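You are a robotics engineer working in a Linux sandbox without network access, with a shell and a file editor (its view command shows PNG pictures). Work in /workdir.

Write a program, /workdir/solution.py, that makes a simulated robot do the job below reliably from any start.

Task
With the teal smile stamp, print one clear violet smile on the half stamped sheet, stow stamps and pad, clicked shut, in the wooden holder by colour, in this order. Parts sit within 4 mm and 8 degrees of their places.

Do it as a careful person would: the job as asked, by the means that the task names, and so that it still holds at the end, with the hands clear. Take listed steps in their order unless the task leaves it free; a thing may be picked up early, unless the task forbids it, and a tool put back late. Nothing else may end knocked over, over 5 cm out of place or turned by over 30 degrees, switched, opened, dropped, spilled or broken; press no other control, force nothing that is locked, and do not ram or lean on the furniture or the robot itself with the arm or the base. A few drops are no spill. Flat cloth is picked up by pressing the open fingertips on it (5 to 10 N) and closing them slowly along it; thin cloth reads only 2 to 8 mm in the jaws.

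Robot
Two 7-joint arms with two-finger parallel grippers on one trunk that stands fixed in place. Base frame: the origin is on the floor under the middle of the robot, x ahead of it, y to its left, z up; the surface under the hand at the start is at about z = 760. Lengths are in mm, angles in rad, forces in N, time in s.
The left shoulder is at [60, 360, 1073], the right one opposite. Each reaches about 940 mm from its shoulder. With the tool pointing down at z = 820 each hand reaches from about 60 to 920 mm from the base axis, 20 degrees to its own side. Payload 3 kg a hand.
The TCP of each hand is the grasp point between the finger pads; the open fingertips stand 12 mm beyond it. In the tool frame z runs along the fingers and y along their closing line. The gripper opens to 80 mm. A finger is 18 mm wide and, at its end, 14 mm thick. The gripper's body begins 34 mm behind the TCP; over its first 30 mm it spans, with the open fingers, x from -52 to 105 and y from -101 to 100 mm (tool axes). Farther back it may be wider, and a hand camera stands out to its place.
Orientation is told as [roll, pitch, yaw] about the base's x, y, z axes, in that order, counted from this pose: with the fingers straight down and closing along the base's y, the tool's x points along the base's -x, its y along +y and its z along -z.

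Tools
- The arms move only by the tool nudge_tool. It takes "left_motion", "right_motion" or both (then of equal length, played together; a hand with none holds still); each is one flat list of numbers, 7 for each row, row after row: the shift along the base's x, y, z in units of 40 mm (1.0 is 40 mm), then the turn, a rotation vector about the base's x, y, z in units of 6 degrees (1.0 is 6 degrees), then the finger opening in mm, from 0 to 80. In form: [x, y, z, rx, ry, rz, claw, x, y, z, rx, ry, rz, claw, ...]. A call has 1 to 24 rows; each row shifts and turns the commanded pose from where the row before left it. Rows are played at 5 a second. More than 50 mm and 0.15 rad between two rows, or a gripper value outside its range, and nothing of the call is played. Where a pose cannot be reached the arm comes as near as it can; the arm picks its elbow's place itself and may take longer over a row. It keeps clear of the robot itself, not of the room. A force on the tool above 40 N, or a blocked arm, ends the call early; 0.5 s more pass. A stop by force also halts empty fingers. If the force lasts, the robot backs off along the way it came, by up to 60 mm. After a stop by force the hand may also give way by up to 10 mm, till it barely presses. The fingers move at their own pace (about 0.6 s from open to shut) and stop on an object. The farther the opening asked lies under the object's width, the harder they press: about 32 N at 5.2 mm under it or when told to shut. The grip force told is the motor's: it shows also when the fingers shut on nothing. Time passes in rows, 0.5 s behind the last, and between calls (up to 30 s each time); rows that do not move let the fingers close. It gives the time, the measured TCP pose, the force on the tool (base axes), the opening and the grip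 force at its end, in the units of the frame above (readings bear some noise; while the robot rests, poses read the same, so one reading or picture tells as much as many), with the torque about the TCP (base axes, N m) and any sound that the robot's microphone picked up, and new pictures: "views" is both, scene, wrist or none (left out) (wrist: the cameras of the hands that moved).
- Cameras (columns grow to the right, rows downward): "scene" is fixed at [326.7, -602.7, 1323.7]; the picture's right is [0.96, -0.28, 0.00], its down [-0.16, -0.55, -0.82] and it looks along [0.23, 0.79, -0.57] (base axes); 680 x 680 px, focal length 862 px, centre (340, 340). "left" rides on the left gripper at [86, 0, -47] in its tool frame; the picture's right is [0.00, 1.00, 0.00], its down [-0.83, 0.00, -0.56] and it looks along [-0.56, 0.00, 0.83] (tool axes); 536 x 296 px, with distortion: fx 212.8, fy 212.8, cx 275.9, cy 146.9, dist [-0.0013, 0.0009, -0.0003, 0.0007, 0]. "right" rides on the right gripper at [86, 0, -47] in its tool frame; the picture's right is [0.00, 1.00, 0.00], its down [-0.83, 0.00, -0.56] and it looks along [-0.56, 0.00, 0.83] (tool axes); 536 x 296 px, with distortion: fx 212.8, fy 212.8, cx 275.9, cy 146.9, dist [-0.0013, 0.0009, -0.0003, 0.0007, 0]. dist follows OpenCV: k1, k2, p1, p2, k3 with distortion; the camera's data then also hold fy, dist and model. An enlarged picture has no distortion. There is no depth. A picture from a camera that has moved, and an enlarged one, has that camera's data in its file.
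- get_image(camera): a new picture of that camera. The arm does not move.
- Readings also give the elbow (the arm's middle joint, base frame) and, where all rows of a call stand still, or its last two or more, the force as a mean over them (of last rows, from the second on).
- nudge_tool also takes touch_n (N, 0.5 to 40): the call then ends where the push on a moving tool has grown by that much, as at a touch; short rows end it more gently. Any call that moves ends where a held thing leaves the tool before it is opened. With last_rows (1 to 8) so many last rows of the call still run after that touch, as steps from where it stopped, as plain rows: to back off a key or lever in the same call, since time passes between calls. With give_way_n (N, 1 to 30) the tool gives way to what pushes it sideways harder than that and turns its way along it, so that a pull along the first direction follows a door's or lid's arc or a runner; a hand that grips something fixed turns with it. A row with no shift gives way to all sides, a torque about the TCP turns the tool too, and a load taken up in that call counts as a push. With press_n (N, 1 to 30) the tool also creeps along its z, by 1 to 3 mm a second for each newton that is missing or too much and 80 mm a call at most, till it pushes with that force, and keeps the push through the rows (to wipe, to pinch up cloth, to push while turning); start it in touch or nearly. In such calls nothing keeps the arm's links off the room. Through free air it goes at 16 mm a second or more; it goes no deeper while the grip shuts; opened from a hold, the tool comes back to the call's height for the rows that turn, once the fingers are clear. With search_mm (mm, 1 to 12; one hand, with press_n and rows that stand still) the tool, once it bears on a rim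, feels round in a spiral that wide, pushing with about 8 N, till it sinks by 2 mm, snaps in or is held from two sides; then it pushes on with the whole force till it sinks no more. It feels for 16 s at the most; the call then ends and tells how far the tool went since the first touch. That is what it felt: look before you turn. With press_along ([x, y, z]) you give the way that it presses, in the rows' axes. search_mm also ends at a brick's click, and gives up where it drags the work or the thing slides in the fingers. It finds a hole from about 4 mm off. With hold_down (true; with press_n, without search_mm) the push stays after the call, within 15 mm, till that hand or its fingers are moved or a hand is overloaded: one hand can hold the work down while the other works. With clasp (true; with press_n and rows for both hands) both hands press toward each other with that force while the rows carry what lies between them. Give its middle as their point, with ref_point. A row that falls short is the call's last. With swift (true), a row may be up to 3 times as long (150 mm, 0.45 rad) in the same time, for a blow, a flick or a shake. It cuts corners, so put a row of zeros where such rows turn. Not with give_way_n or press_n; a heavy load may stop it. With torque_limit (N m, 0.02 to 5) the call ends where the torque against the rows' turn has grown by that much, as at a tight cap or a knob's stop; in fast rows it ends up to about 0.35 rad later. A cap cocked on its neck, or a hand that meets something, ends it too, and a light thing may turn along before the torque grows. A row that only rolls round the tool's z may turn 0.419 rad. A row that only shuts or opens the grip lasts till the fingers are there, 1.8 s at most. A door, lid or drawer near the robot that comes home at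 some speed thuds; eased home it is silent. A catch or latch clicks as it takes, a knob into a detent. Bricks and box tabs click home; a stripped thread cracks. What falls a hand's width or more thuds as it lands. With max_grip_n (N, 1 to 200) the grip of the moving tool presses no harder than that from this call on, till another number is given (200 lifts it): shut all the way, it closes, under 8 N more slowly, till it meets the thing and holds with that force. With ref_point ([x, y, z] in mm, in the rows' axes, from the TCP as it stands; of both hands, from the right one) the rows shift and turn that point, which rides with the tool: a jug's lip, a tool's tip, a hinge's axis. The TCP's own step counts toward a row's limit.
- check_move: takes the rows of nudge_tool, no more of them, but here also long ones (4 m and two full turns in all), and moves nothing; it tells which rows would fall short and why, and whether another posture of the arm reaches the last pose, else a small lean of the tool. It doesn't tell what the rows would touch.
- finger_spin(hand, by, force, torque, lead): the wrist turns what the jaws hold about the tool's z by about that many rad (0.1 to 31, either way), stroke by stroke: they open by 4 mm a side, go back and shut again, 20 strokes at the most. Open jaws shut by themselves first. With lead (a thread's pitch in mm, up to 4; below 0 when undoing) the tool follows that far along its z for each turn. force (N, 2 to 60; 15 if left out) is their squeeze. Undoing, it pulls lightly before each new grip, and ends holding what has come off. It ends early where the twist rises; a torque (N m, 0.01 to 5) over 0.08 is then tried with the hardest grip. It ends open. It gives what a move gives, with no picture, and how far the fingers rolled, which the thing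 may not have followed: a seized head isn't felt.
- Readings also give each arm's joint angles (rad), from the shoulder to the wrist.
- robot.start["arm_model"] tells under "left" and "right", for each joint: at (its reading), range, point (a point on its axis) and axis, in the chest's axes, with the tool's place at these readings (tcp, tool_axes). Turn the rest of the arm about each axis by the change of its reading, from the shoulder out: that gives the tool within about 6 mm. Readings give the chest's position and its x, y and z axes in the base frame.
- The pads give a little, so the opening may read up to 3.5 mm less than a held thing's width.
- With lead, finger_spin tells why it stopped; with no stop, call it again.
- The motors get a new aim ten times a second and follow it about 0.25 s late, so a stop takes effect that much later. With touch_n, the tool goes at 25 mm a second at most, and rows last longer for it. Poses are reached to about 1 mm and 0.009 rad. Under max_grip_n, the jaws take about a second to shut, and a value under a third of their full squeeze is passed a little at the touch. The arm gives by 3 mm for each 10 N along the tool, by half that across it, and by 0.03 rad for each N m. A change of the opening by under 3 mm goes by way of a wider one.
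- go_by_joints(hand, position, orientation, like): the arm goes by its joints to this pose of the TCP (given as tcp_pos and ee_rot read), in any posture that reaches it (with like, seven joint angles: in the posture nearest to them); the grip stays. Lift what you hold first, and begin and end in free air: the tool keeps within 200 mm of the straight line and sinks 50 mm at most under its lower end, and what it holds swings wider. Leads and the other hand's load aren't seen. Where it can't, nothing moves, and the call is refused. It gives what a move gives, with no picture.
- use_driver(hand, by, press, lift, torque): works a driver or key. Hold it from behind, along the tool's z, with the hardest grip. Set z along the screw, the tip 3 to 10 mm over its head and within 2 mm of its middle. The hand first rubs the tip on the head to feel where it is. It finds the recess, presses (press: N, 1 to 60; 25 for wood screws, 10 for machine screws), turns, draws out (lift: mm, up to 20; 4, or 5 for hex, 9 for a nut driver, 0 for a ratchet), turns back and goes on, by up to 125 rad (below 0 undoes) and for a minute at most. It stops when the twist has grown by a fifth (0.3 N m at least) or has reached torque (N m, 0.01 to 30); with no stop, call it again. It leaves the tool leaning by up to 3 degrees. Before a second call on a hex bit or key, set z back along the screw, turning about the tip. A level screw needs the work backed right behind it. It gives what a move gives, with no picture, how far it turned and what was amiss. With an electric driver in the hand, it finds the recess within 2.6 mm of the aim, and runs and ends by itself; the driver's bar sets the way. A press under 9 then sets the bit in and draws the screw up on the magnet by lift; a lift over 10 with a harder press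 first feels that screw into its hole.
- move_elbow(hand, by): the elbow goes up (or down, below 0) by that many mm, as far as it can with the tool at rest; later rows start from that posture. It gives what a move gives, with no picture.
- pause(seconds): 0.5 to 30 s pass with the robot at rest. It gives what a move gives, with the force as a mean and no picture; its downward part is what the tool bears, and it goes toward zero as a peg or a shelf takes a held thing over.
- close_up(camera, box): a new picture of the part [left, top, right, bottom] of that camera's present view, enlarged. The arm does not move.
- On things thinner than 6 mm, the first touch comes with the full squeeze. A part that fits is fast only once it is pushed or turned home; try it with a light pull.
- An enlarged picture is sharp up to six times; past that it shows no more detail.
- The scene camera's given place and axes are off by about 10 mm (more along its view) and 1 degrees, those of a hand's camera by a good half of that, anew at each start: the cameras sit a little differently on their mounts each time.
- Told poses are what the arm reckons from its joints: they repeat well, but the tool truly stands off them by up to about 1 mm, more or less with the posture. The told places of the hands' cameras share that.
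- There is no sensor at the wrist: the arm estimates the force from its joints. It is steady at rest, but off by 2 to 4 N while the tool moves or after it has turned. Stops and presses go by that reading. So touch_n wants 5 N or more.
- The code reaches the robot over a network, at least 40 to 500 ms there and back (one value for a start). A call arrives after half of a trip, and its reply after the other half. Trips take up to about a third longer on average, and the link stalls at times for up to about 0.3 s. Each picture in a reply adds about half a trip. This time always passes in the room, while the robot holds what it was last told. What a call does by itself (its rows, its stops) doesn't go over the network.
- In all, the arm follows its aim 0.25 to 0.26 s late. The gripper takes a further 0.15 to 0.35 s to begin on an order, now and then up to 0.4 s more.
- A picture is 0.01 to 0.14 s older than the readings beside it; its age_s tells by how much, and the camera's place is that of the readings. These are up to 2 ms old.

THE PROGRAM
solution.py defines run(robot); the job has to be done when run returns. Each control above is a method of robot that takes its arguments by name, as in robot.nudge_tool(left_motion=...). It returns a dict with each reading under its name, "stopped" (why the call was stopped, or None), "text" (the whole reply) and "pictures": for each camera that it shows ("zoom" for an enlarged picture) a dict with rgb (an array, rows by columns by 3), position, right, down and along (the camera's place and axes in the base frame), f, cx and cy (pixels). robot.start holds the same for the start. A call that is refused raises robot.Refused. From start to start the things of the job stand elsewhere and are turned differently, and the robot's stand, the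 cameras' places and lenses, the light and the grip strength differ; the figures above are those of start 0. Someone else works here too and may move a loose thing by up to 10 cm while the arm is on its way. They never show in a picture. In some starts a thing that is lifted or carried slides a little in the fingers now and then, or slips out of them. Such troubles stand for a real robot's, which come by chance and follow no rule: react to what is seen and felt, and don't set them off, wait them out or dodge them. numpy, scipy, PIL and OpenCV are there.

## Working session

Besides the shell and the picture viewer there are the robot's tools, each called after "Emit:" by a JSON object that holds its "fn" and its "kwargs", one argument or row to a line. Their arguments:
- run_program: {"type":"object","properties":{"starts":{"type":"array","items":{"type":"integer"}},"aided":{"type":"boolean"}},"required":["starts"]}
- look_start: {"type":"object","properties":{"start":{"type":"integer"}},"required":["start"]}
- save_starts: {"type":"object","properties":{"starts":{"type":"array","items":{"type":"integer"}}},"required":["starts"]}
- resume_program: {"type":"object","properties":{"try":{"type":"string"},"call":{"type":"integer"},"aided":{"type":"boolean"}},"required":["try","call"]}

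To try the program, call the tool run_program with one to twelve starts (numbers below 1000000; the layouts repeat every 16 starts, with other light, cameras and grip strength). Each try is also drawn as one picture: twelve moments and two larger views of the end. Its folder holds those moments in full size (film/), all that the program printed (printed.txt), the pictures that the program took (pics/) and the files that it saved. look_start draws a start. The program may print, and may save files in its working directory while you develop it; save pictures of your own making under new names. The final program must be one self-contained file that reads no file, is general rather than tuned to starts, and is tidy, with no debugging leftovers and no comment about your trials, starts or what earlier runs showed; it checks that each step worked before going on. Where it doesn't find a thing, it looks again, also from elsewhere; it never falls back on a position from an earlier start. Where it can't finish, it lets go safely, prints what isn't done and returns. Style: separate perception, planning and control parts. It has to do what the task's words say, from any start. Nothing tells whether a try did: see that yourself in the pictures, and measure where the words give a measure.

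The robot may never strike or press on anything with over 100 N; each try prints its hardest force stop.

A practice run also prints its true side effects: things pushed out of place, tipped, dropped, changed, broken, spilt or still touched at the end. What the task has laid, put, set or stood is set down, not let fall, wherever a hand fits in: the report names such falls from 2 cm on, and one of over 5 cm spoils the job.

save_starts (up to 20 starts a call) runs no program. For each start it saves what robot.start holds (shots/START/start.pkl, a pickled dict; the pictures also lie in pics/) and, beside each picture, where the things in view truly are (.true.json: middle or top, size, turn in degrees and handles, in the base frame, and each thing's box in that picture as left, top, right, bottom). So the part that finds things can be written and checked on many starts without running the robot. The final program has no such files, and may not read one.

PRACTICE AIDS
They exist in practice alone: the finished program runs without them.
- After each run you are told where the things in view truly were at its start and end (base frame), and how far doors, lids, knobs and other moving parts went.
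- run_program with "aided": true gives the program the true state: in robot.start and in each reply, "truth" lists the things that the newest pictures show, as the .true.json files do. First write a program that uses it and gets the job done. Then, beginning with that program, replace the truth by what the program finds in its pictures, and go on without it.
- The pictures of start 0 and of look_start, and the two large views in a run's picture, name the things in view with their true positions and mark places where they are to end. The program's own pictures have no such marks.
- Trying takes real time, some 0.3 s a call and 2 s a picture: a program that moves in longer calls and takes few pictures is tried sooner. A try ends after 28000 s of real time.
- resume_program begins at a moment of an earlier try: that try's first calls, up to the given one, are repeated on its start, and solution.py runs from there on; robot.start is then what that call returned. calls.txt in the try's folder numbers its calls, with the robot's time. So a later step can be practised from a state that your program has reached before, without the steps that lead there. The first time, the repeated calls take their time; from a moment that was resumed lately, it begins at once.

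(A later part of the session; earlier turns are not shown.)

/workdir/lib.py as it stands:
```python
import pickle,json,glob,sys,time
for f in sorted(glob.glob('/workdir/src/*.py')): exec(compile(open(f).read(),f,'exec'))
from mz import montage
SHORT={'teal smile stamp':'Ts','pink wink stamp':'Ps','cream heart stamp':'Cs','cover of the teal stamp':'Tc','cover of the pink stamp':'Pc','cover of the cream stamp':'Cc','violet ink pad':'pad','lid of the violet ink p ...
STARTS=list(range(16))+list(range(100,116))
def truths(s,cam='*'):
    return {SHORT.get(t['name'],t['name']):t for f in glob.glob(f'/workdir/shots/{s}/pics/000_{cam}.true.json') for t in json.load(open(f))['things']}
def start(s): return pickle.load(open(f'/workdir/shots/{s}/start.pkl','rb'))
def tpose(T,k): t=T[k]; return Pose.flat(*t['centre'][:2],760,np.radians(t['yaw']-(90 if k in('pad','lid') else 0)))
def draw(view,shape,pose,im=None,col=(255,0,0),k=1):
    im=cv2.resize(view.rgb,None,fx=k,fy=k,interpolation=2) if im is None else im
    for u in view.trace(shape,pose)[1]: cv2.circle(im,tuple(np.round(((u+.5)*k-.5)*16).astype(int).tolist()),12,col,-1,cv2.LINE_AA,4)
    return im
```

```bash
cd /workdir && cat src/30_chain.py src/35_plan.py src/40_control.py
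```

```text
# ======================================================================================
# Planning: the arms
# ======================================================================================

Posture = namedtuple("Posture", "p R points axes link_R link_t")


def gripper_points(mount):
    """Points on the gripper's body and its camera, in the tool frame."""
    along = np.linspace(-101, 101, 19)
    body = [grid([-17, -6, 6, 17], along, [-34]), grid([-24, 24], along, [-48]),
            grid([-29, 29], along, [-66]), grid([-32, 32], [-104, 0, 104], [-100])]
    back_box = grid([-52, -40], [-22, -11, 0, 11, 22], [-44, -96])
    return np.vstack(body + [back_box, mount(grid([-15, -5, 5, 15], [-15, -5, 5, 15], [15, -15]))])


def finger_points(opening):
    """Points on both fingers, in the tool frame."""
    one = np.vstack([grid([-9, 0, 9], [0, 7, 14], [12, 0]), grid([-10, 0, 10], [16], [-10]),
                     grid([-10, 0, 10], [26], [-22])]) + [0, opening / 2, 0]
    return np.vstack([one, one * [1, -1, 1]])


class Chain:
    """Kinematics of one arm for batches of joint angles, with its links as spheres."""

    def __init__(self, model, chest):
        self.at = np.array(model["at"])
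        self.range = np.array(model["range"])
        self.points = chest(model["point"])
        self.axes = unit(np.array(model["axis"])) @ chest.R.T
        self.tool = chest @ Pose(model["tcp"], Rotation.from_matrix(np.array(model["tool_axes"]).T).as_matrix())
        self.shoulder = self.points[0]
        self.cross = np.array([np.cross(np.eye(3), axis) for axis in self.axes])
        links, centres, radii = zip(*self._spheres())
        self.sphere_links, self.sphere_centres, self.sphere_radii = list(links), np.array(centres), np.array(radii)

    def _spheres(self):
        inward = -np.sign(self.shoulder[1])
        upper, elbow, wrist = self.points[2], self.points[3], self.points[4]
        fore = self.axes[4] * np.sign(self.axes[4] @ (wrist - elbow))
        hinge, side = inward * self.axes[3], inward * self.axes[5]
        return [(2, upper - 70 * unit(upper - self.shoulder), 62),
                (2, elbow + 55 * hinge, 58), (2, elbow, 58), (3, elbow - 28 * hinge, 58), (3, elbow - 55 * hinge, 58),
                (3, (elbow + wrist - 300 * fore) / 2 - 25 * hinge, 60), (3, wrist - 300 * fore, 58),
                (4, wrist - 260 * fore, 57), (4, wrist - 220 * fore, 57),
                (4, wrist - 165 * fore + 35 * side, 55), (4, wrist - 110 * fore + 55 * side, 53),
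                (4, wrist - 55 * fore + 70 * side, 53), (4, wrist + 80 * side, 54), (4, wrist + 35 * side, 54),
                (5, wrist, 53), (5, self.tool([0, 0, -245]), 54), (5, self.tool([0, 0, -190]), 50),
                (6, self.tool([0, 0, -140]), 48), (6, self.tool([0, -58 * inward, -118]), 36)]

    def forward(self, q):
        count = len(q)
        R, t = np.tile(np.eye(3), (count, 1, 1)), np.zeros((count, 3))
        points, axes, link_R, link_t = [], [], [], []
        for angle, point, axis, K in zip((q - self.at).T, self.points, self.axes, self.cross):
            points.append(R @ point + t)
            axes.append(R @ axis)
            angle = angle[:, None, None]
            R = R @ (np.eye(3) + np.sin(angle) * K + (1 - np.cos(angle)) * (K @ K))
            t = points[-1] - R @ point
            link_R.append(R)
            link_t.append(t)
        return Posture(R @ self.tool.p + t, R @ self.tool.R, *(np.stack(a, 1) for a in (points, axes, link_R, link_t)))

    def follow(self, q, p, R, rounds=4):
        """Least-motion inverse kinematics, as the arm does it. Gives joints, posture and the miss in mm."""
        for remaining in range(rounds, -1, -1):
            now = self.forward(q)
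            miss = np.hstack([(p - now.p) / 1000, turn_between(now.R, R)])
            if not remaining:
                break
            lever = np.cross(now.axes, now.p[:, None] - now.points) / 1000
            Jt = np.concatenate([lever, now.axes], 2)
            step = (Jt @ np.linalg.solve(Jt.transpose(0, 2, 1) @ Jt + 2e-5 * np.eye(6), miss[..., None]))[..., 0]
            q = q + step / np.maximum(1, np.abs(step).max(1, keepdims=True) / 0.3)
        return q, now, np.linalg.norm(miss * [1000, 1000, 1000, 200, 200, 200], axis=1)

    def solve(self, p, R, swivel):
        """Like follow, but from afar: for postures with the elbow up and swung to the side by swivel."""
        mirror = np.sign(self.axes[0, 2])
        out = p - 200 * R[:, :, 2] - self.shoulder
        bearing, yaw = np.arctan2(out[:, 1], out[:, 0]), np.arctan2(-R[:, 0, 1], R[:, 1, 1])
        q = np.tile([0, 0.7, 0, 1.5, 0, 0.7, 0], (len(p), 1))
        q[:, 0], q[:, 2] = mirror * bearing - 0.7 * swivel, swivel
        q[:, 6] = self.range[6].mean() + wrap(mirror * (bearing - yaw) - self.range[6].mean())
        return self.follow(q, p, R, 14)

    def spheres(self, posture):
        R, t = posture.link_R[:, self.sphere_links], posture.link_t[:, self.sphere_links]
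        return np.einsum("nkij,kj->nki", R, self.sphere_centres) + t



# ======================================================================================
# Planning: grips, postures and paths
# ======================================================================================

# A site is where a handled thing is to be picked or put: any of the goals will do, each at its price.
# The hand looks at the target first, comes loaded or empty, and needs room for the opening.
Site = namedtuple("Site", "target goals prices opening loaded")
Visit = namedtuple("Visit", "cost goal hover look joints")
Hand = namedtuple("Hand", "arm body fingers load")

CARRY_HEIGHT = 56.0
NOTHING = np.zeros((0, 3))


def worry(gap, least, ample):
    """A cost that is 0 for an ample gap, 1 for the least allowed and endless below that."""
    return np.where(gap < least, np.inf, np.clip((ample - gap) / (ample - least), 0, 1) ** 2)


def stamp_grips():
    """Poses of a stamp in the tool frame, each with its price: upright is best, leaning reaches farther."""
    grips = []
    for degrees, height, depth in [(0, 29, 2), (-12, 29, 3), (12, 29, 3), (-22, 29, 3), (22, 30, 5), (-32, 29, 4),
                                   (32, 32, 9), (-40, 31, 9), (-50, 31, 7), (-60, 32, 8)]:
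        R = tool_axes(0, np.radians(degrees))
        grips.append((abs(degrees) / 25 + depth / 10, Pose(height * UP - depth * R[:, 2], R).inverse()))
    return grips


def lid_grips(lid=Pose()):
    """Poses in the tool frame of a thing that is held across this lid, each with its price."""
    grips = []
    for degrees, along, yaw in itertools.product((0, -15, 15, -28, -40), (0, -20, 20), (0, np.pi)):
        lean = np.radians(degrees)
        tool = Pose([along, 0, 4.8 + 12 * np.cos(lean) + 8.5 * abs(np.sin(lean))], tool_axes(yaw, lean))
        grips.append((abs(degrees) / 10 + abs(along) / 8, (lid @ tool).inverse()))
    return grips


def turned(pose, symmetry):
    """The poses in which a thing with this symmetry fills the same place."""
    return [pose @ Pose.flat(0, 0, 0, yaw) for yaw in np.arange(0, 2 * np.pi - 0.01, symmetry or np.pi / 16)]


class Room:
    """What the arms have to keep clear of."""

    WALL_LEAD = 38.0

    def __init__(self, things):
        self.corner, self.things = None, things

    def wall_gap(self, points):
        x, y, _ = np.moveaxis(self.corner.inverse()(points), -1, 0)
        return np.minimum(corner_distance(np.stack([-self.WALL_LEAD - x, -y], -1)), TABLE_DEPTH + 10 - x)

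    def table_gap(self, points, spared=None):
        """Distance from the table and from the things on it, exact up to 30 mm."""
        gap = points[..., 2] - TABLE_TOP
        for thing in self.things:
            if thing is not spared and thing.pose is not None:
                near = ((points - thing.pose.p) ** 2).sum(-1) < (thing.shape.radius + 30) ** 2
                gap[near] = np.minimum(gap[near], thing.shape.gap(thing.pose.inverse()(points[near])))
        return gap


class Planner:
    """Chooses arms, grips, postures and paths. While one arm moves, the other is taken to be at rest."""

    SWIVELS = np.array([0, -0.4, 0.4, -0.9, 0.9])
    LOOK_SHIFTS = np.array([(0, 0, 0), (35, 0, 5), (-40, 0, 5), (60, 0, 40), (0, 0, 50), (-80, 0, 20),
                            (10, 95, 10), (10, -95, 10), (35, 0, 120)], float)
    REGRIP_PRICE = 12.0

    def __init__(self, chains, mounts, room):
        self.chains, self.mounts, self.room = chains, mounts, room
        self.rests = {arm: chain.solve(chain.shoulder + np.array([[230.0, 0, 15]]), FINGERS_DOWN[None], 0)[0][0]
                      for arm, chain in chains.items()}
        self.resting = {arm: chain.spheres(chain.forward(self.rests[arm][None]))[0] for arm, chain in chains.items()}
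        self.random = np.random.default_rng(0)

    def hand(self, arm, opening, load=NOTHING):
        return Hand(arm, gripper_points(self.mounts[arm]), finger_points(opening), load)

    def tool_cost(self, hand, p, R, spared=None, floor=None):
        """For each tool pose: how near hand and load come to anything, or to a floor that they are to stay above."""
        cost = np.zeros(len(p))
        for points, least, ample in ((hand.body, 4, 22), (hand.fingers, 1, 12), (hand.load, 6, 18)):
            if len(points):
                placed = points @ R.transpose(0, 2, 1) + p[:, None]
                cost += 3 * worry(self.room.wall_gap(placed).min(1), 6, 40)
                cost += 2 * worry(self.room.table_gap(placed, spared).min(1), least, ample)
                if floor:
                    cost += worry(placed[..., 2].min(1) - floor, 0, 8)
        return cost

    def arm_cost(self, arm, q, posture):
        """For each posture: how near it comes to the joints' ends, to full stretch, to the room and the other arm."""
        chain = self.chains[arm]
        centres, radii = chain.spheres(posture), chain.sphere_radii
        other = next(spheres for name, spheres in self.resting.items() if name != arm)
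        apart = np.linalg.norm(centres[:, ::2, None] - other[::2], axis=3).min((1, 2))
        ends = np.minimum(q - chain.range[:, 0], chain.range[:, 1] - q).min(1)
        return (worry(ends, 0.1, 0.45) + 4 * worry(q[:, 3], 0.6, 1.2) + 2 * worry(apart, 140, 230)
                + 4 * worry((self.room.wall_gap(centres) - radii).min(1), 6, 55)
                + worry((centres[..., 2] - radii).min(1) - TABLE_TOP, 42, 75))

    def blind_view(self, hand):
        """An empty picture of the hand's camera in the tool frame, with what fingers and load cover marked."""
        view = View({"rgb": np.zeros((148, 268, 3)), "f": 110.0, "cx": 134.0, "cy": 74.0}, self.mounts[hand.arm])
        for points in (*np.split(hand.fingers, 2), hand.load):
            if len(points):
                view.hide(points)
        return view

    def _looks(self, hand, hovers, R, thing, target):
        """For each hovering pose, the two best places to look at the target from, and their costs."""
        ahead = np.cross(R[:, :, 1], UP)
        shifts = self.LOOK_SHIFTS @ np.stack([ahead, R[:, :, 1], 0 * ahead + UP], 1)
        every_R = np.repeat(R, shifts.shape[1], 0)
        cost = np.max([self.tool_cost(hand, (hovers[:, None] + part * shifts).reshape(-1, 3), every_R, thing)
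                       for part in (0.5, 1)], 0).reshape(shifts.shape[:2])
        cost += np.linalg.norm(self.LOOK_SHIFTS, axis=1) / 300
        looks = hovers[:, None] + shifts
        if target is not None:
            outline = target.pose(target.shape.edges(1000 * UP)[0])
            outline = outline[np.linspace(0, len(outline) - 1, 40).astype(int)]
            local = (outline - looks.reshape(-1, 1, 3)) @ every_R
            cost += 4 * (1 - self.blind_view(hand).shows(local).mean(1)).reshape(cost.shape)
        best = np.argsort(cost, axis=1)[:, :2]
        return np.take_along_axis(looks, best[..., None], 1), np.take_along_axis(cost, best, 1)

    def visit(self, arm, thing, grip, site):
        """The cheapest way for this arm and grip to look at a site and come down on it, or None."""
        tools = [goal @ grip.inverse() for goal in site.goals]
        p, R = np.array([tool.p for tool in tools]), np.array([tool.R for tool in tools])
        bare, loaded = self.hand(arm, site.opening), self.hand(arm, site.opening, grip(thing.shape.hull))
        cost = site.prices + np.max([self.tool_cost(bare, p + height * UP, R, thing) for height in (0, 15, 35)], 0)
        goals = np.flatnonzero(np.isfinite(cost))
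        if not len(goals):
            return None
        p, R, cost = p[goals], R[goals], cost[goals]
        lowest = (R[:, 2] @ np.vstack(loaded[1:]).T).min(1) + p[:, 2]
        hovers = p + np.outer(CARRY_HEIGHT + np.maximum(TABLE_TOP - lowest, 0), UP)
        looks, look_costs = self._looks(loaded if site.loaded else bare, hovers, R, thing, site.target)
        tool, look, swivel = grid(range(len(p)), range(2), range(len(self.SWIVELS))).astype(int).T
        chain, R = self.chains[arm], R[tool]
        cost = cost[tool] + look_costs[tool, look]
        q, posture, miss = chain.solve(p[tool], R, self.SWIVELS[swivel])
        strain = self.arm_cost(arm, q, posture) + worry(-miss, -0.3, -0.1)
        cost += 0.5 * q[:, 2] ** 2 + 0.2 * q[:, 4] ** 2 + 0.03 * np.abs(q[:, 6])
        for stop in (hovers[tool], looks[tool, look]):
            before = q
            q, posture, miss = chain.follow(q, stop, R, 5)
            leap = np.abs(q - before).max(1)
            strain = np.maximum(strain, self.arm_cost(arm, q, posture) + worry(-miss, -0.3, -0.1) + worry(-leap, -1, -0.6))
        best = np.argmin(cost + strain)
        if not np.isfinite(cost[best] + strain[best]):
            return None
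        return Visit(cost[best] + strain[best], goals[tool[best]], Pose(hovers[tool[best]], R[best]),
                     Pose(looks[tool[best], look[best]], R[best]), q[best])

    def choose_grip(self, thing, grips, sites, busy=None):
        """The arm and grip that serve the sites best in their order, and how many they serve; or None."""
        best, least = None, np.inf
        for (price, grip), arm in itertools.product(sorted(grips, key=lambda entry: entry[0]), ("right", "left")):
            total, served = price + 0.5 * (arm != busy), 0
            while served < len(sites) and total < least:
                visit = self.visit(arm, thing, grip, sites[served])
                if visit is None:
                    total += self.REGRIP_PRICE * (len(sites) - served) if served else np.inf
                    break
                total, served = total + visit.cost, served + 1
            if total < least:
                best, least = (arm, grip, served), total
        return best

    def viewpoint(self, hand, spot, yaws, lean, distance):
        """Pose and joints for a look at a spot, with the first of these yaws that suits the arm; or None."""
        mount = self.mounts[hand.arm]
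        rank, swivel, _ = grid(range(len(yaws)), self.SWIVELS, [0]).T
        R = np.array([tool_axes(yaws[int(k)], lean) for k in rank])
        p = spot - R @ mount([0, 0, distance])
        q, posture, miss = self.chains[hand.arm].solve(p, R, swivel)
        cost = (self.arm_cost(hand.arm, q, posture) + worry(-miss, -0.3, -0.1) + 0.3 * rank + 0.5 * swivel ** 2
                + 3 * self.tool_cost(hand, p, R, floor=TABLE_TOP + CARRY_HEIGHT))
        best = cost.argmin()
        return (Pose(p[best], R[best]), q[best]) if np.isfinite(cost[best]) else None

    def _route_costs(self, hand, routes):
        parts = np.linspace(0, 1, 40 // routes.shape[1] + 8)[1:, None]
        q = (routes[:, :-1, None] + parts * np.diff(routes, axis=1)[:, :, None]).reshape(-1, 7)
        posture = self.chains[hand.arm].forward(q)
        cost = self.arm_cost(hand.arm, q, posture).reshape(len(routes), -1)
        open_still = np.repeat(np.isfinite(cost).all(1), cost.shape[1])
        cost.reshape(-1)[open_still] += self.tool_cost(hand, posture.p[open_still], posture.R[open_still],
                                                       floor=TABLE_TOP + STAMP.height + 4)
        leaving = np.abs(q - routes[0, 0]).max(1).reshape(cost.shape) < 0.04
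        cost[leaving] = np.minimum(cost[leaving], 4)
        length = np.linalg.norm(np.diff(posture.p.reshape(len(routes), -1, 3), axis=1), axis=2).sum(1)
        return cost.max(1) + cost.mean(1) + length / 500 + 0.15 * routes.shape[1]

    def route(self, hand, start, end):
        """The postures to pass, on straight lines of the joints, from start to end; or None."""
        chain = self.chains[hand.arm]
        lifts = np.array([25.0, 60.0, 130.0])

        def lifted(q):
            now = chain.forward(q[None])
            return chain.follow(np.tile(q, (len(lifts), 1)), now.p + np.outer(lifts, UP), now.R)[0]

        def between(count, spread):
            share = np.clip(self.random.random((count, 1)) + self.random.normal(0, 0.25, (count, 7)), 0, 1)
            return start + share * (end - start) + self.random.normal(0, spread, (count, 7))

        def candidates():
            yield np.zeros((1, 0, 7))
            yield np.vstack([lifted(start), lifted((start + end) / 2), lifted(end)])[:, None]
            pairs = np.array(list(itertools.product(lifted(start), lifted(end))))
            yield pairs
            for spread in (0.15, 0.3, 0.3, 0.5, 0.5):
                yield between(60, spread)[:, None]
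                yield np.stack([between(60, spread), between(60, spread)], 1)
                ends = pairs[self.random.integers(len(pairs), size=60)]
                yield np.stack([ends[:, 0], between(60, spread), ends[:, 1]], 1)

        best, least = None, np.inf
        at_ends = self._route_costs(hand, np.array([[start, start], [end, end]])).max()
        for effort, stops in enumerate(candidates()):
            routes = np.concatenate([np.tile(start, (len(stops), 1, 1)), stops, np.tile(end, (len(stops), 1, 1))], 1)
            costs = self._route_costs(hand, routes)
            if costs.min() < least:
                best, least = routes[costs.argmin(), 1:], costs.min()
            if least < min(at_ends, 8) + 1.2 + 0.5 * effort:
                break
        return best


# ======================================================================================
# Control
# ======================================================================================


class Trouble(Exception):
    """A step did not work out."""


class Link:
    """Passes calls to the robot and keeps its newest readings and what it heard."""

    def __init__(self, robot):
        self.robot, self.readings, self.sounds = robot, robot.start, []

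    def call(self, control, **arguments):
        try:
            reply = getattr(self.robot, control)(**arguments)
        except self.robot.Refused as refusal:
            raise Trouble(f"the robot refused {control}: {refusal}") from refusal
        if "left_tcp_pos" in reply:
            self.readings = reply
        if reply.get("heard"):
            self.sounds.append(str(reply["heard"]))
        return reply


class Arm:
    """One arm with its gripper and camera, and what it holds."""

    ROWS = 24

    def __init__(self, link, name):
        start = link.readings
        self.link, self.name = link, name
        self.chain = Chain(start["arm_model"][name], Pose(start["chest position"], np.array(start["chest axes"]).T))
        self.lens = start["pictures"][name]
        self.mount = self.pose.inverse() @ camera_pose(self.lens)
        self.aim, self.opening = self.pose, 80.0
        self.held, self.grip, self.held_width = None, None, 0.0

    def reading(self, what):
        return np.array(self.link.readings[f"{self.name}_{what}"], float)

    @property
    def pose(self):
        return Pose(self.reading("tcp_pos"), Rotation.from_euler("xyz", self.reading("ee_rot")).as_matrix() @ FINGERS_DOWN)

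    @property
    def joints(self):
        return self.reading("joint angles")

    @property
    def width(self):
        return float(self.reading("width"))

    @property
    def load(self):
        return self.grip(self.held.shape.hull) if self.held else NOTHING

    def _masked(self, picture, hide_load):
        view = View(picture, self.pose @ self.mount)
        for points in np.split(finger_points(self.width), 2) + ([self.load] if self.held and hide_load else []):
            view.hide(self.pose(points))
        return view

    def picture(self):
        return self._masked(self.link.call("get_image", camera=self.name)["pictures"][self.name], True)

    def _enlarge(self, tool_points):
        size = np.array(self.lens["rgb"].shape[1::-1])
        local = self.mount.inverse()(tool_points)
        pixels = np.clip(local[:, :2] / np.maximum(local[:, 2:], 1) * self.lens["f"] + [self.lens["cx"], self.lens["cy"]], 0, size)
        half = size * max(*np.ptp(pixels, axis=0) / size, 1 / 6) / 2
        middle = np.clip((pixels.min(0) + pixels.max(0)) / 2, half, size - half)
        box = [int(value) for value in np.r_[middle - half, middle + half]]
        return self.link.call("close_up", camera=self.name, box=box)["pictures"]["zoom"]

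    def close_up(self, points, margin, hide_load=True):
        around = (points[:, None] + grid(both_ways(margin), both_ways(margin), [0])).reshape(-1, 3)
        return self._masked(self._enlarge(self.pose.inverse()(around)), hide_load)

    def calibrate(self):
        """Find the camera's true place from the open fingers. Tells whether that worked."""
        pictures = [self._enlarge(grid(both_ways(20), [32 * side, 72 * side], [0])) for side in (-1, 1)]
        mount, support = find_mount(pictures, self.mount, self.width)
        if support > 0.8:
            self.mount = mount
        return support > 0.8

    def _after_move(self, reply, may_touch):
        """Check how a move ended. Tells whether it ended in a touch."""
        short = any("out of reach" in key for key in reply)
        if reply["stopped"] or short:
            self.link.call("pause", seconds=0.6)
            self.aim = self.pose
        if self.held and self.width < 0.5 * self.held_width:
            thing, self.held = self.held, None
            thing.lose((self.pose @ self.grip).p)
            raise Trouble(f"the {thing.name} slipped out of the fingers")
        if short:
            raise Trouble(f"the {self.name} arm fell short of its aim")
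        if reply["stopped"] and not may_touch:
            raise Trouble(f"the {self.name} arm was stopped: {reply['stopped']}")
        return bool(reply["stopped"])

    def move(self, goal, step=30.0, rest=1, **options):
        """Move on a straight line, step mm in each row, then stand for some rows. Tells whether it ended in a touch."""
        shift, twist = goal.p - self.aim.p, turn_between(self.aim.R, goal.R)
        count = int(np.ceil(max(np.linalg.norm(shift) / step, np.linalg.norm(twist) / 0.1) - 1e-6))
        rows = [[*shift / count / 40, *np.degrees(twist) / count / 6, self.opening] for _ in range(count)]
        rows += [[0.0] * 6 + [self.opening]] * rest
        self.aim = goal
        for first in range(0, len(rows), self.ROWS):
            motion = [float(value) for row in rows[first:first + self.ROWS] for value in row]
            reply = self.link.call("nudge_tool", **{f"{self.name}_motion": motion}, **options)
            if self._after_move(reply, "touch_n" in options or "search_mm" in options):
                return True
        return False

    def swing(self, joints, pose=None):
        """Move on a straight line of the joints, in parts short enough to keep the tool near its own line."""
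        start = self.joints
        parts = max(1, int(np.ceil(np.abs(joints - start)[:6].max() / 1.2)))
        for part in range(1, parts + 1):
            q = start + (joints - start) * part / parts
            posture = self.chain.forward(q[None])
            goal = pose if pose is not None and part == parts else Pose(posture.p[0], posture.R[0])
            angles = Rotation.from_matrix(goal.R @ FINGERS_DOWN).as_euler("xyz")
            reply = self.link.call("go_by_joints", hand=self.name, position=goal.p.tolist(),
                                   orientation=angles.tolist(), like=q.tolist())
            self.aim = goal
            self._after_move(reply, False)

    def home_in(self, goal, heights=(9, 6, 3, 0)):
        """Come down to a pose in free air in steps, each of which makes up for the miss of the one before."""
        shift, twist = np.zeros(3), np.zeros(3)
        for height in heights:
            if self.move(Pose(goal.p + height * UP + shift, turn(twist) @ goal.R), 5, touch_n=12):
                raise Trouble(f"the {self.name} hand met something on its way down")
            shift += 0.6 * np.clip(goal.p + height * UP - self.pose.p, -3, 3)
            twist += 0.6 * turn_between(self.pose.R, goal.R)

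    def touch_down(self, goal, beyond):
        """Sink to a pose, and a little beyond, until something is felt. Gives the height left above the pose."""
        sideways = 0.5 * (goal.p - self.pose.p) * [1, 1, 0]
        self.move(self.aim.shifted(sideways).raised(goal.p[2] - self.pose.p[2] - beyond), 1, touch_n=6)
        return self.pose.p[2] - goal.p[2]

    def press(self, force, rows=6, **options):
        """Press straight down. The aim then lies deeper than the tool by what the arm gives."""
        self.move(self.aim, rest=rows, press_n=force, press_along=[0, 0, -1], **options)

    def lift(self, height):
        """Rise straight up, gently at first, and take the aim anew in free air."""
        self.move(self.aim.raised(14), 4, rest=2)
        self.aim = self.pose
        self.move(self.aim.raised(max(height - 14, 1)), 20, rest=0)

    def open(self, opening):
        self.held, self.opening = None, float(opening)
        self.move(self.aim, rest=3)

    def shut(self):
        self.opening = 0.0
        self.move(self.aim, rest=4)
```

```bash
cd /workdir && cat src/50_job.py; cat ex/dbg.py; cat mi.py
```

```text
# ======================================================================================
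# The job
# ======================================================================================

FLAT = [6, 6, 0.01, 1e-4, 1e-4, 0.08]


def displacement(shape, first, second):
    """How far any point of the shape moves between two poses."""
    return np.linalg.norm(first(shape.hull) - second(shape.hull), axis=1).max()


class Worker:
    """Looks for things, takes them and brings them to their sites, with one arm at a time."""

    def __init__(self, robot, things):
        self.link = Link(robot)
        self.arms = {name: Arm(self.link, name) for name in ("left", "right")}
        self.room = Room(things)
        self.planner = Planner({name: arm.chain for name, arm in self.arms.items()},
                               {name: arm.mount for name, arm in self.arms.items()}, self.room)
        self.arm = self.arms["left"]

    # ---- moving about

    def hand(self):
        return self.planner.hand(self.arm.name, self.arm.width, self.arm.load)

    def rise(self):
        """Lift the hand and its load to carrying height."""
        points = self.arm.pose(np.vstack(self.hand()[1:]))
        missing = TABLE_TOP + CARRY_HEIGHT - points[:, 2].min()
        while missing < 80 and self.room.table_gap(points + max(missing, 0) * UP).min() < 9:
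            missing = max(missing, 0) + 6
        if missing > 5:
            self.arm.lift(missing + 4)

    def travel(self, joints, pose=None):
        self.rise()
        route = self.planner.route(self.hand(), self.arm.joints, joints)
        if route is None:
            raise Trouble(f"there is no clear way for the {self.arm.name} arm")
        for stop in route[:-1]:
            self.arm.swing(stop)
        self.arm.swing(joints, pose)

    def rest(self):
        self.travel(self.planner.rests[self.arm.name])

    def use(self, name):
        if name != self.arm.name:
            self.rest()
            self.arm = self.arms[name]

    def view_from_above(self, spot, distance, first_yaw=np.pi):
        """Bring the camera over a spot. Tells whether the arm can do that."""
        yaws = first_yaw + np.radians([0, -20, 20, -45, 45, -70, 70, -100, 100, -140, 140, 180])
        for lean in np.radians([-28, -10, 5]):
            found = self.planner.viewpoint(self.hand(), spot, yaws, lean, distance)
            if found:
                self.travel(found[1], found[0])
                return True
        return False

    # ---- looking

    def prepare(self):
        """Calibrate the hands' cameras and find the table's corner at the wall."""
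        for arm in self.arms.values():
            if abs(arm.width - 80) > 1:
                arm.open(80)
            for _ in range(3):
                if arm.calibrate():
                    break
                arm.move(arm.aim.shifted([-40, 0, 0]))
            self.planner.mounts[arm.name] = arm.mount
        for lean in (0, -15, -30):
            if lean:
                self.arm.move(self.arm.aim.shifted([-40, 0, 0]))
                self.arm.move(Pose(self.arm.aim.p + [-55, 0, 0], self.arm.aim.R @ turn([0, np.radians(15), 0])))
            self.room.corner = find_corner(self.arm.picture())
            if self.room.corner is not None:
                return
        scene = self.link.call("get_image", camera="scene")["pictures"]["scene"]
        self.room.corner = find_corner(View(scene, camera_pose(scene)))
        if self.room.corner is None:
            raise Trouble("the table's corner at the wall is not to be seen")

    def hide_others(self, view, thing, pose):
        """Mark what other things may cover of this thing at this pose."""
        top, distance = pose(thing.shape.hull)[:, 2].max(), np.linalg.norm(pose.p - view.pose.p)
        for other in self.room.things:
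            if other is not thing and other.pose is not None:
                hull = other.pose(other.shape.hull)
                nearer = np.linalg.norm(other.pose.p - view.pose.p) < distance
                if hull[:, 2].max() > top + (-3 if nearer else 3):
                    view.hide(hull)

    def examine(self, thing, guess):
        """The thing's exact pose, if a close-up shows it near the guess, else None; and that close-up."""
        looks = thing.looks
        view = self.arm.close_up(guess(thing.shape.hull), 9)
        self.hide_others(view, thing, guess)
        swing = 3.0 / thing.shape.radius if looks.symmetry else 0.0
        guesses = [Pose(guess.p, turn(yaw * UP) @ guess.R) for yaw in np.unique(swing * np.linspace(-2, 2, 9))]
        start = slide_to_edges(view, thing.shape, guesses, 7)
        fit = fit_shape([view], thing.shape, start, FLAT[:5] + [swing + 1e-6])
        if fit.seen > 0.25 and fit.support > 0.55 and colour_match(view, looks, fit.pose) > 0.5:
            return right_way_round(view, looks, fit.pose), view
        return None, view

    def search(self, view, thing):
        """Look for a thing everywhere in a picture. Tells whether it was found."""
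        for guess in likely_poses(view, thing.looks, self.room.corner, count=6):
            taken = self.room.table_gap(guess(thing.looks.marks[0][1]) * [1, 1, 0] + [0, 0, TABLE_TOP + 4.5], thing) < 0
            if taken.mean() < 0.5 and colour_match(view, thing.looks, guess) > 0.5:
                pose, _ = self.examine(thing, guess)
                if pose is not None:
                    thing.pose = pose
                    return True
        return False

    def survey(self, wanted):
        """Look over the table from one place after another until the wanted things are found."""
        corner = self.room.corner
        stations = [(thing.lost_at, 300, np.pi) for thing in wanted if thing.lost_at is not None]
        stations += [(corner([x, y, 0]), distance, np.radians(yaw)) for x, y, distance, yaw in
                     [(250, -350, 420, 180), (350, -240, 300, 120), (150, -200, 300, 90), (200, -520, 330, 180),
                      (330, -330, 280, 30), (250, -150, 260, 150), (120, -350, 260, 0)]]
        for spot, distance, yaw in stations:
            if all(thing.pose is not None for thing in wanted):
                return
            if self.view_from_above(spot, distance, yaw):
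                view = self.arm.picture()
                if distance > 400:
                    self.room.corner = find_corner(view) or self.room.corner
                for thing in wanted:
                    if thing.pose is None:
                        self.search(view, thing)
        missing = [thing.name for thing in wanted if thing.pose is None]
        if missing:
            raise Trouble("not found: " + ", ".join(missing))

    def still_there(self, target):
        """Look at the target and at what stands around it. Tells whether all is where the plan took it to be."""
        before = target.pose
        pose, _ = self.examine(target, before)
        view = self.arm.picture()
        same = pose is not None and displacement(target.shape, before, pose) < 6
        if pose is not None:
            target.pose = pose
        elif not self.search(view, target):
            target.lose(before.p)
            self.survey([target])
            return False
        for thing in self.room.things:
            if thing is not target and thing.pose is not None:
                in_view = view.shows(thing.pose(thing.looks.marks[0][1])).mean() > 0.7
                if in_view and colour_match(view, thing.looks, thing.pose) < 0.2 and self.search(view, thing):
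                    same = False
        return same

    def check_grip(self):
        """See how the held thing sits in the fingers. Tells whether it is still about as it was."""
        arm, shape = self.arm, self.arm.held.shape
        view = arm.close_up(arm.pose(arm.load), 8, hide_load=False)
        view.pose = arm.mount
        kept = fit_shape([view], shape, arm.grip, [0.02, 0.02, 0.02, 3e-4, 3e-4, 3e-4], (0.6, 0.4))
        if kept.support > 0.75:
            return True
        slides = [Pose([x, 0, z], turn([0, pitch, 0])) @ arm.grip for x, z, pitch in grid([-3, 0, 3], [0, 4], [-0.12, 0, 0.12])]
        fits = [fit_shape([view], shape, slide, [1, 0.1, 1, 0.002, 0.03, 0.002], (3, 2, 1.2, 0.7, 0.4)) for slide in slides]
        best = max(fits, key=lambda fit: fit.support - 0.01 * displacement(shape, fit.pose, arm.grip))
        if best.support < max(kept.support + 0.12, 0.55):
            return True
        before, arm.grip = arm.grip, best.pose
        return displacement(shape, before, best.pose) < 3

    # ---- handling

    def tool_for(self, site, grip):
        """The tool pose for that goal of the site which lies nearest to how the tool is turned now."""
        tools = [goal @ grip.inverse() for goal in site.goals]
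        return min(tools, key=lambda tool: np.linalg.norm(turn_between(self.arm.aim.R, tool.R)))

    def come_over(self, tool, visit, height):
        """From the place of the look, go over the tool pose and sink to this height above it."""
        self.arm.move(tool.at_height(visit.hover.p[2]), rest=0)
        self.arm.move(tool.raised(height), 15)

    def pick(self, item, coming):
        """Take an item with a grip that suits the sites to come."""
        for _ in range(5):
            choice = self.planner.choose_grip(item, item.grips, [item.pick_site()] + [site() for site in coming], self.arm.name)
            if choice is None:
                raise Trouble(f"no hand can get at the {item.name}")
            name, grip, _ = choice
            self.use(name)
            arm, visit = self.arm, self.planner.visit(name, item, grip, item.pick_site())
            arm.open(item.opening)
            self.travel(visit.joints, visit.look)
            if not self.still_there(item):
                continue
            tool = self.tool_for(item.pick_site(), grip)
            self.come_over(tool, visit, 30)
            arm.home_in(tool, (8, 4, 0))
            arm.shut()
            if not item.widths[0] < arm.width < item.widths[1]:
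                arm.open(item.opening)
                raise Trouble(f"the fingers did not close on the {item.name}")
            off_centre = tool.inverse()(arm.pose.p)[1]
            arm.held, arm.held_width = item, arm.width
            arm.grip, item.pose = arm.pose.inverse() @ tool @ Pose([0, off_centre, 0]) @ grip, None
            self.rise()
            return
        raise Trouble(f"the {item.name} does not stay in its place")

    def bring(self, item, site, later=()):
        """Hold the item close over a site that has just been looked at. Gives the tool's pose for setting it there."""
        for _ in range(6):
            self.survey([thing for thing in self.room.things if thing.pose is None and thing is not self.arm.held])
            if self.arm.held is not item:
                self.pick(item, [site, *later])
            visit = self.planner.visit(self.arm.name, item, self.arm.grip, site())
            if visit is None:
                raise Trouble(f"the {item.name} cannot be brought to the {site().target.name}")
            self.travel(visit.joints, visit.look)
            if self.check_grip() and self.still_there(site().target):
                self.come_over(self.tool_for(site(), self.arm.grip), visit, 24)
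                self.check_grip()
                return self.tool_for(site(), self.arm.grip), visit
        raise Trouble(f"the {item.name} or its place keeps shifting")


class Item(Thing):
    """A thing that the hands take."""

    def __init__(self, name, looks, grips, opening, widths):
        super().__init__(name, looks)
        self.grips, self.opening, self.widths = grips, opening, widths

    def pick_site(self):
        return Site(self, [self.pose] if self.looks.symmetry else turned(self.pose, 0), 0, self.opening, False)


class Job:
    def __init__(self, robot):
        self.holder, self.sheet = Thing("holder", HOLDER_LOOKS), Thing("sheet", SHEET_LOOKS)
        self.pad = Item("pad", PAD_LOOKS, lid_grips(LID_SEAT), 72, (55, 62))
        self.lid = Item("lid", LID_LOOKS, lid_grips(), 72, (55, 62))
        self.stamps = {colour: Item(f"{colour} stamp", stamp_looks(colour), stamp_grips(), 36, (11, 24)) for colour in COLOURS}
        self.covers = {colour: Thing(f"{colour} cover", cover_looks(colour)) for colour in COLOURS}
        self.things = [self.holder, self.pad, self.lid, *self.stamps.values(), *self.covers.values(), self.sheet]
        self.worker = Worker(robot, self.things)
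        self.spots = []

    # ---- sites

    def ink_site(self):
        return Site(self.pad, turned(Pose(self.pad.pose([0, LID_SEAT.p[1], FELT_TOP])), 0), 0, 20, True)

    def print_site(self):
        spots = self.sheet.pose(self.spots)
        free = self.worker.room.table_gap(spots[:, None] + circle(14, 5), self.stamps["teal"]).min(1) > 4
        return Site(self.sheet, turned(Pose(spots[free.argmax()]), 0), 0, 20, True)

    def cover_site(self, colour):
        cover = self.covers[colour]
        return Site(cover, turned(Pose(cover.pose.p + COVER_FLOOR * UP), 0), 0, 20, True)

    def ring_site(self, colour):
        return Site(self.holder, turned(Pose(self.holder.pose(RINGS[colour].p)), 0), 0, 30, True)

    def seat_site(self):
        return Site(self.pad, [self.pad.pose @ LID_SEAT], 0, 59, True)

    def frame_site(self, part=Pose()):
        return Site(self.holder, [goal @ part for goal in turned(self.holder.pose @ FRAME, np.pi)], 0, 68, True)

    # ---- steps

    def look_around(self):
        worker = self.worker
        if worker.room.corner is None:
            worker.prepare()
        worker.use("right")
        worker.survey(self.things)
        for yaw in (None, np.pi, np.pi / 2, 0):
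            if yaw is None or worker.view_from_above(self.sheet.pose.p, 330, yaw):
                pose, view = worker.examine(self.sheet, self.sheet.pose)
                if pose is not None and view.shows(pose(SHEET_LOOKS.marks[0][1])).mean() > 0.8:
                    self.spots = blank_spots(view, pose)
                    if len(self.spots):
                        return
        raise Trouble("the sheet shows no blank place")

    def stamp_on(self, tool, force):
        arm = self.worker.arm
        arm.home_in(tool.raised(5), (6, 0))
        if abs(arm.touch_down(tool, 5)) > 3:
            raise Trouble("the stamp did not meet the surface at its height")
        arm.press(force)
        self.worker.rise()

    def print_smile(self):
        worker, stamp = self.worker, self.stamps["teal"]
        later = [partial(self.cover_site, "teal"), partial(self.ring_site, "teal")]
        tool, _ = worker.bring(stamp, self.ink_site, [self.print_site, *later])
        self.stamp_on(tool, 10)
        tool, _ = worker.bring(stamp, self.print_site, later)
        spot = (tool @ worker.arm.grip).p
        self.stamp_on(tool, 12)
        worker.view_from_above(spot, 190, tool.yaw + np.pi)
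        share = inked_share(worker.arm.close_up(spot[None], 24), spot)
        print("ink", share)

    def click(self, item, part, tool, visit, force):
        """Press the held item home on its other part, and make sure that this comes up with it."""
        worker, arm = self.worker, self.worker.arm
        arm.home_in(tool.raised(8))
        worker.link.sounds.clear()
        left = arm.touch_down(tool, 1.0)
        arm.press(8)
        if arm.pose.p[2] - tool.p[2] < 1.3:
            arm.press(force)
        heard = any("snap" in sound or "click" in sound for sound in worker.link.sounds)
        seated = arm.pose.p[2] - tool.p[2] < 0.6
        arm.lift(visit.hover.p[2] - tool.p[2])
        if not heard and not seated:
            raise Trouble(f"the {item.name} did not click onto the {part.name}")
        arm.move(visit.look)
        if worker.examine(part, part.pose)[0] is not None:
            raise Trouble(f"the {part.name} stayed on the table")

    def shut_stamp(self, colour):
        stamp, cover = self.stamps[colour], self.covers[colour]
        tool, visit = self.worker.bring(stamp, partial(self.cover_site, colour), [partial(self.ring_site, colour)])
        self.click(stamp, cover, tool, visit, 10)
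        self.things.remove(cover)
        stamp.looks = stamp_looks(colour, shut=True)
        self.worker.arm.grip = self.worker.arm.grip @ Pose(-COVER_FLOOR * UP)

    def shut_pad(self):
        tool, visit = self.worker.bring(self.lid, self.seat_site, [partial(self.frame_site, LID_SEAT)])
        self.click(self.lid, self.pad, tool, visit, 14)
        self.things.remove(self.lid)
        arm = self.worker.arm
        arm.held, arm.grip = self.pad, tool.inverse() @ self.pad.pose
        self.pad.looks, self.pad.pose = SHUT_PAD_LOOKS, None

    def stow(self, item, site):
        worker = self.worker
        tool, visit = worker.bring(item, site)
        arm = worker.arm
        arm.home_in(tool.raised(11))
        if arm.touch_down(tool, 2.5) > 2:
            raise Trouble(f"the {item.name} did not go down into its place")
        item.pose = tool @ arm.grip
        arm.open(site().opening)
        worker.rise()
        arm.move(visit.look.at_height(max(visit.look.p[2], arm.aim.p[2])))
        pose, _ = worker.examine(item, item.pose)
        if pose is None or displacement(item.shape, pose, item.pose) > 3.5:
            print("stow check failed", item.name)

    def steps(self):
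        yield "find the things", self.look_around
        yield "print the smile", self.print_smile
        for colour, stamp in self.stamps.items():
            yield f"shut the {stamp.name}", partial(self.shut_stamp, colour)
            yield f"stow the {stamp.name}", partial(self.stow, stamp, partial(self.ring_site, colour))
        yield "shut the pad", self.shut_pad
        yield "stow the pad", partial(self.stow, self.pad, self.frame_site)
        yield "take the hands away", self.worker.rest


def run(robot):
    job = Job(robot)
    for name, step in job.steps():
        for _ in range(4):
            try:
                step()
                print("done:", name)
                break
            except Trouble as trouble:
                print(f"{name}: {trouble}")
        else:
            print("not done:", name)
            return


# ---- development hooks
import pickle,builtins,time,traceback,sys
_SHORT={'teal smile stamp':'teal stamp','pink wink stamp':'pink stamp','cream heart stamp':'cream stamp','cover of the teal stamp':'teal cover','cover of the pink stamp':'pink cover','cover of the cream stamp':'cream cover','violet ink pad':'pad','lid of the violet ink pad':'lid','wooden stamp holder':'holder','half stamped sheet':'sheet'}
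_T={}; _F=[]; _O=[]; _S={'t':0}
def print(*a): _O.append(f"{_S['t']:.0f} "+' '.join(str(x) for x in a))
def _sh(p): return np.round(p.p,1).tolist(),np.round(Rotation.from_matrix(p.R).as_euler('xyz',degrees=True),1).tolist()
def _hook(owner,name,after):
    old=getattr(owner,name) if owner else globals()[name]
    def new(*a,**k):
        r=old(*a,**k); after(r,*a,**k); return r
    setattr(owner,name,new) if owner else globals().__setitem__(name,new)
def _call(r,s,control,**k):
    _S['t']=r.get('t',_S['t'])
    for t in r.get('truth') or []: _T[_SHORT.get(t['name'],t['name'])]=t
    if r.get('heard'): print('   heard',r['heard'])
    if r.get('stopped') and 'as was asked' not in r['stopped']: print('!! STOP',control,r['stopped'][:200])
_hook(Link,'call',_call)
def _tr(n): t=_T.get(n); return (t['centre'],t.get('yaw'),t.get('tilt')) if t else ''
def _keep(tag,v,name=None,pose=None,shape=None):
    _F.append(dict(tag=f"{_S['t']:.0f} {tag}",rgb=v.rgb,f=v.f,c=v.centre,cam=(v.pose.p,v.pose.R),free=np.packbits(v.free),name=name,pose=pose and (pose.p,pose.R),shape=next((k for k,x in globals().items() if x is shape and k.isupper()),None),truth=dict(_T)))
_hook(None,'fit_shape',lambda r,views,shape,pose,*a: _S.update(fit=r,view=views[0],fits=_S.get('fits',[])+[r]))
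def _ex(r,s,thing,guess,*a,**k):
    f=_S['fit']; _keep(('' if r[0] is not None else 'NO ')+thing.name,r[1],thing.name,r[0] or f.pose,thing.shape)
    print('   #%d'%(len(_F)-1),'see' if r[0] is not None else 'NOT',thing.name,*_sh(r[0] or f.pose),'d %.1f sup %.2f seen %.2f col %.2f'%(np.linalg.norm(f.pose.p-guess.p),f.support,f.seen,colour_match(r[1],thing.looks,f.pose)),_tr(thing.name))
_hook(Worker,'examine',_ex)
_hook(Arm,'picture',lambda r,s: _keep('wide',r))
_hook(None,'inked_share',lambda r,v,spot: (_keep('smile',v),print('   inked',r,np.round(spot))))
_hook(None,'find_mount',lambda r,*a: print('   mount',*_sh(r[0]),'%.2f'%r[1]))
_hook(None,'find_corner',lambda r,*a: print('   corner',r and _sh(r)))
_hook(Planner,'choose_grip',lambda r,s,t,*a,**k: print('   grip',t.name,r and (r[0],int(round(np.degrees(np.arcsin(-r[1].inverse().R[2,0])))),np.round(r[1].inverse().p).tolist(),r[2])))
_hook(Arm,'touch_down',lambda r,s,goal,*a,**k: print('   touch',np.round(s.pose.p-goal.p,1).tolist(),'w',s.width,_tr(s.held.name) if s.held else ''))
_hook(Arm,'press',lambda r,s,f,*a,**k: print('   press',f,np.round(s.pose.p,1).tolist(),s.reading('ft_force').tolist(),_tr(s.held.name) if s.held else ''))
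_cg=Worker.check_grip
def _cg2(s,*a):
    g=s.arm.grip; _S['fits']=[]; r=_cg(s,*a); n=s.arm.grip; _keep('held '+s.arm.held.name,_S['view'],s.arm.held.name,n,s.arm.held.shape); _F[-1].update(before=(g.p,g.R),tool=(s.arm.pose.p,s.arm.pose.R),width=s.arm.width)
    print('   #%d'%(len(_F)-1),'held',s.arm.held.name,'w',s.arm.width,'sup %.2f %.2f'%(_S['fits'][0].support,max(f.support for f in _S['fits'])),*(('SLID',np.round(n.p-g.p,1).tolist(),np.round(np.degrees(turn_between(g.R,n.R)),1).tolist()) if n is not g else ()),_tr(s.arm.held.name)[2:]); return r
Worker.check_grip=_cg2
_run=run
def run(robot):
    t0=time.process_time()
    try: _run(robot)
    except Exception: print('!! CRASH',traceback.format_exc())
    print('cpu %.0f'%(time.process_time()-t0))
    open('out.txt','w').write('\n'.join(_O)+'\n'); pickle.dump(_F,open('fits.pkl','wb'))
    builtins.print(' | '.join(l[:150] for l in _O if not l.split(' ',1)[1].startswith(('  ','done')))[-900:])
from lib import *
def load(d): return pickle.load(open(glob.glob('/workdir/runs/'+d)[0]+'/fits.pkl','rb'))
def view(e):
    v=View(dict(rgb=e['rgb'],f=e['f'],cx=e['c'][0]+.5,cy=e['c'][1]+.5),Pose(*e['cam'])); v.free=np.unpackbits(e['free'])[:v.free.size].reshape(v.free.shape).copy(); return v
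def im(e): return draw(view(e),globals()[e['shape']],Pose(*e['pose'])) if e['shape'] else e['rgb']
if __name__=='__main__':
    ims=[]
    for a in sys.argv[3:]:
        d,sel=a.split(':'); F=load(d)
        for q in sel.split(','): ims+=[(f"#{i} {e['tag']}",im(e)) for i,e in enumerate(F) if (q.isdigit() and i==int(q)) or (not q.isdigit() and q in e['tag'])]
    montage(ims,'v/z.png',int(sys.argv[1]),int(sys.argv[2]))
```

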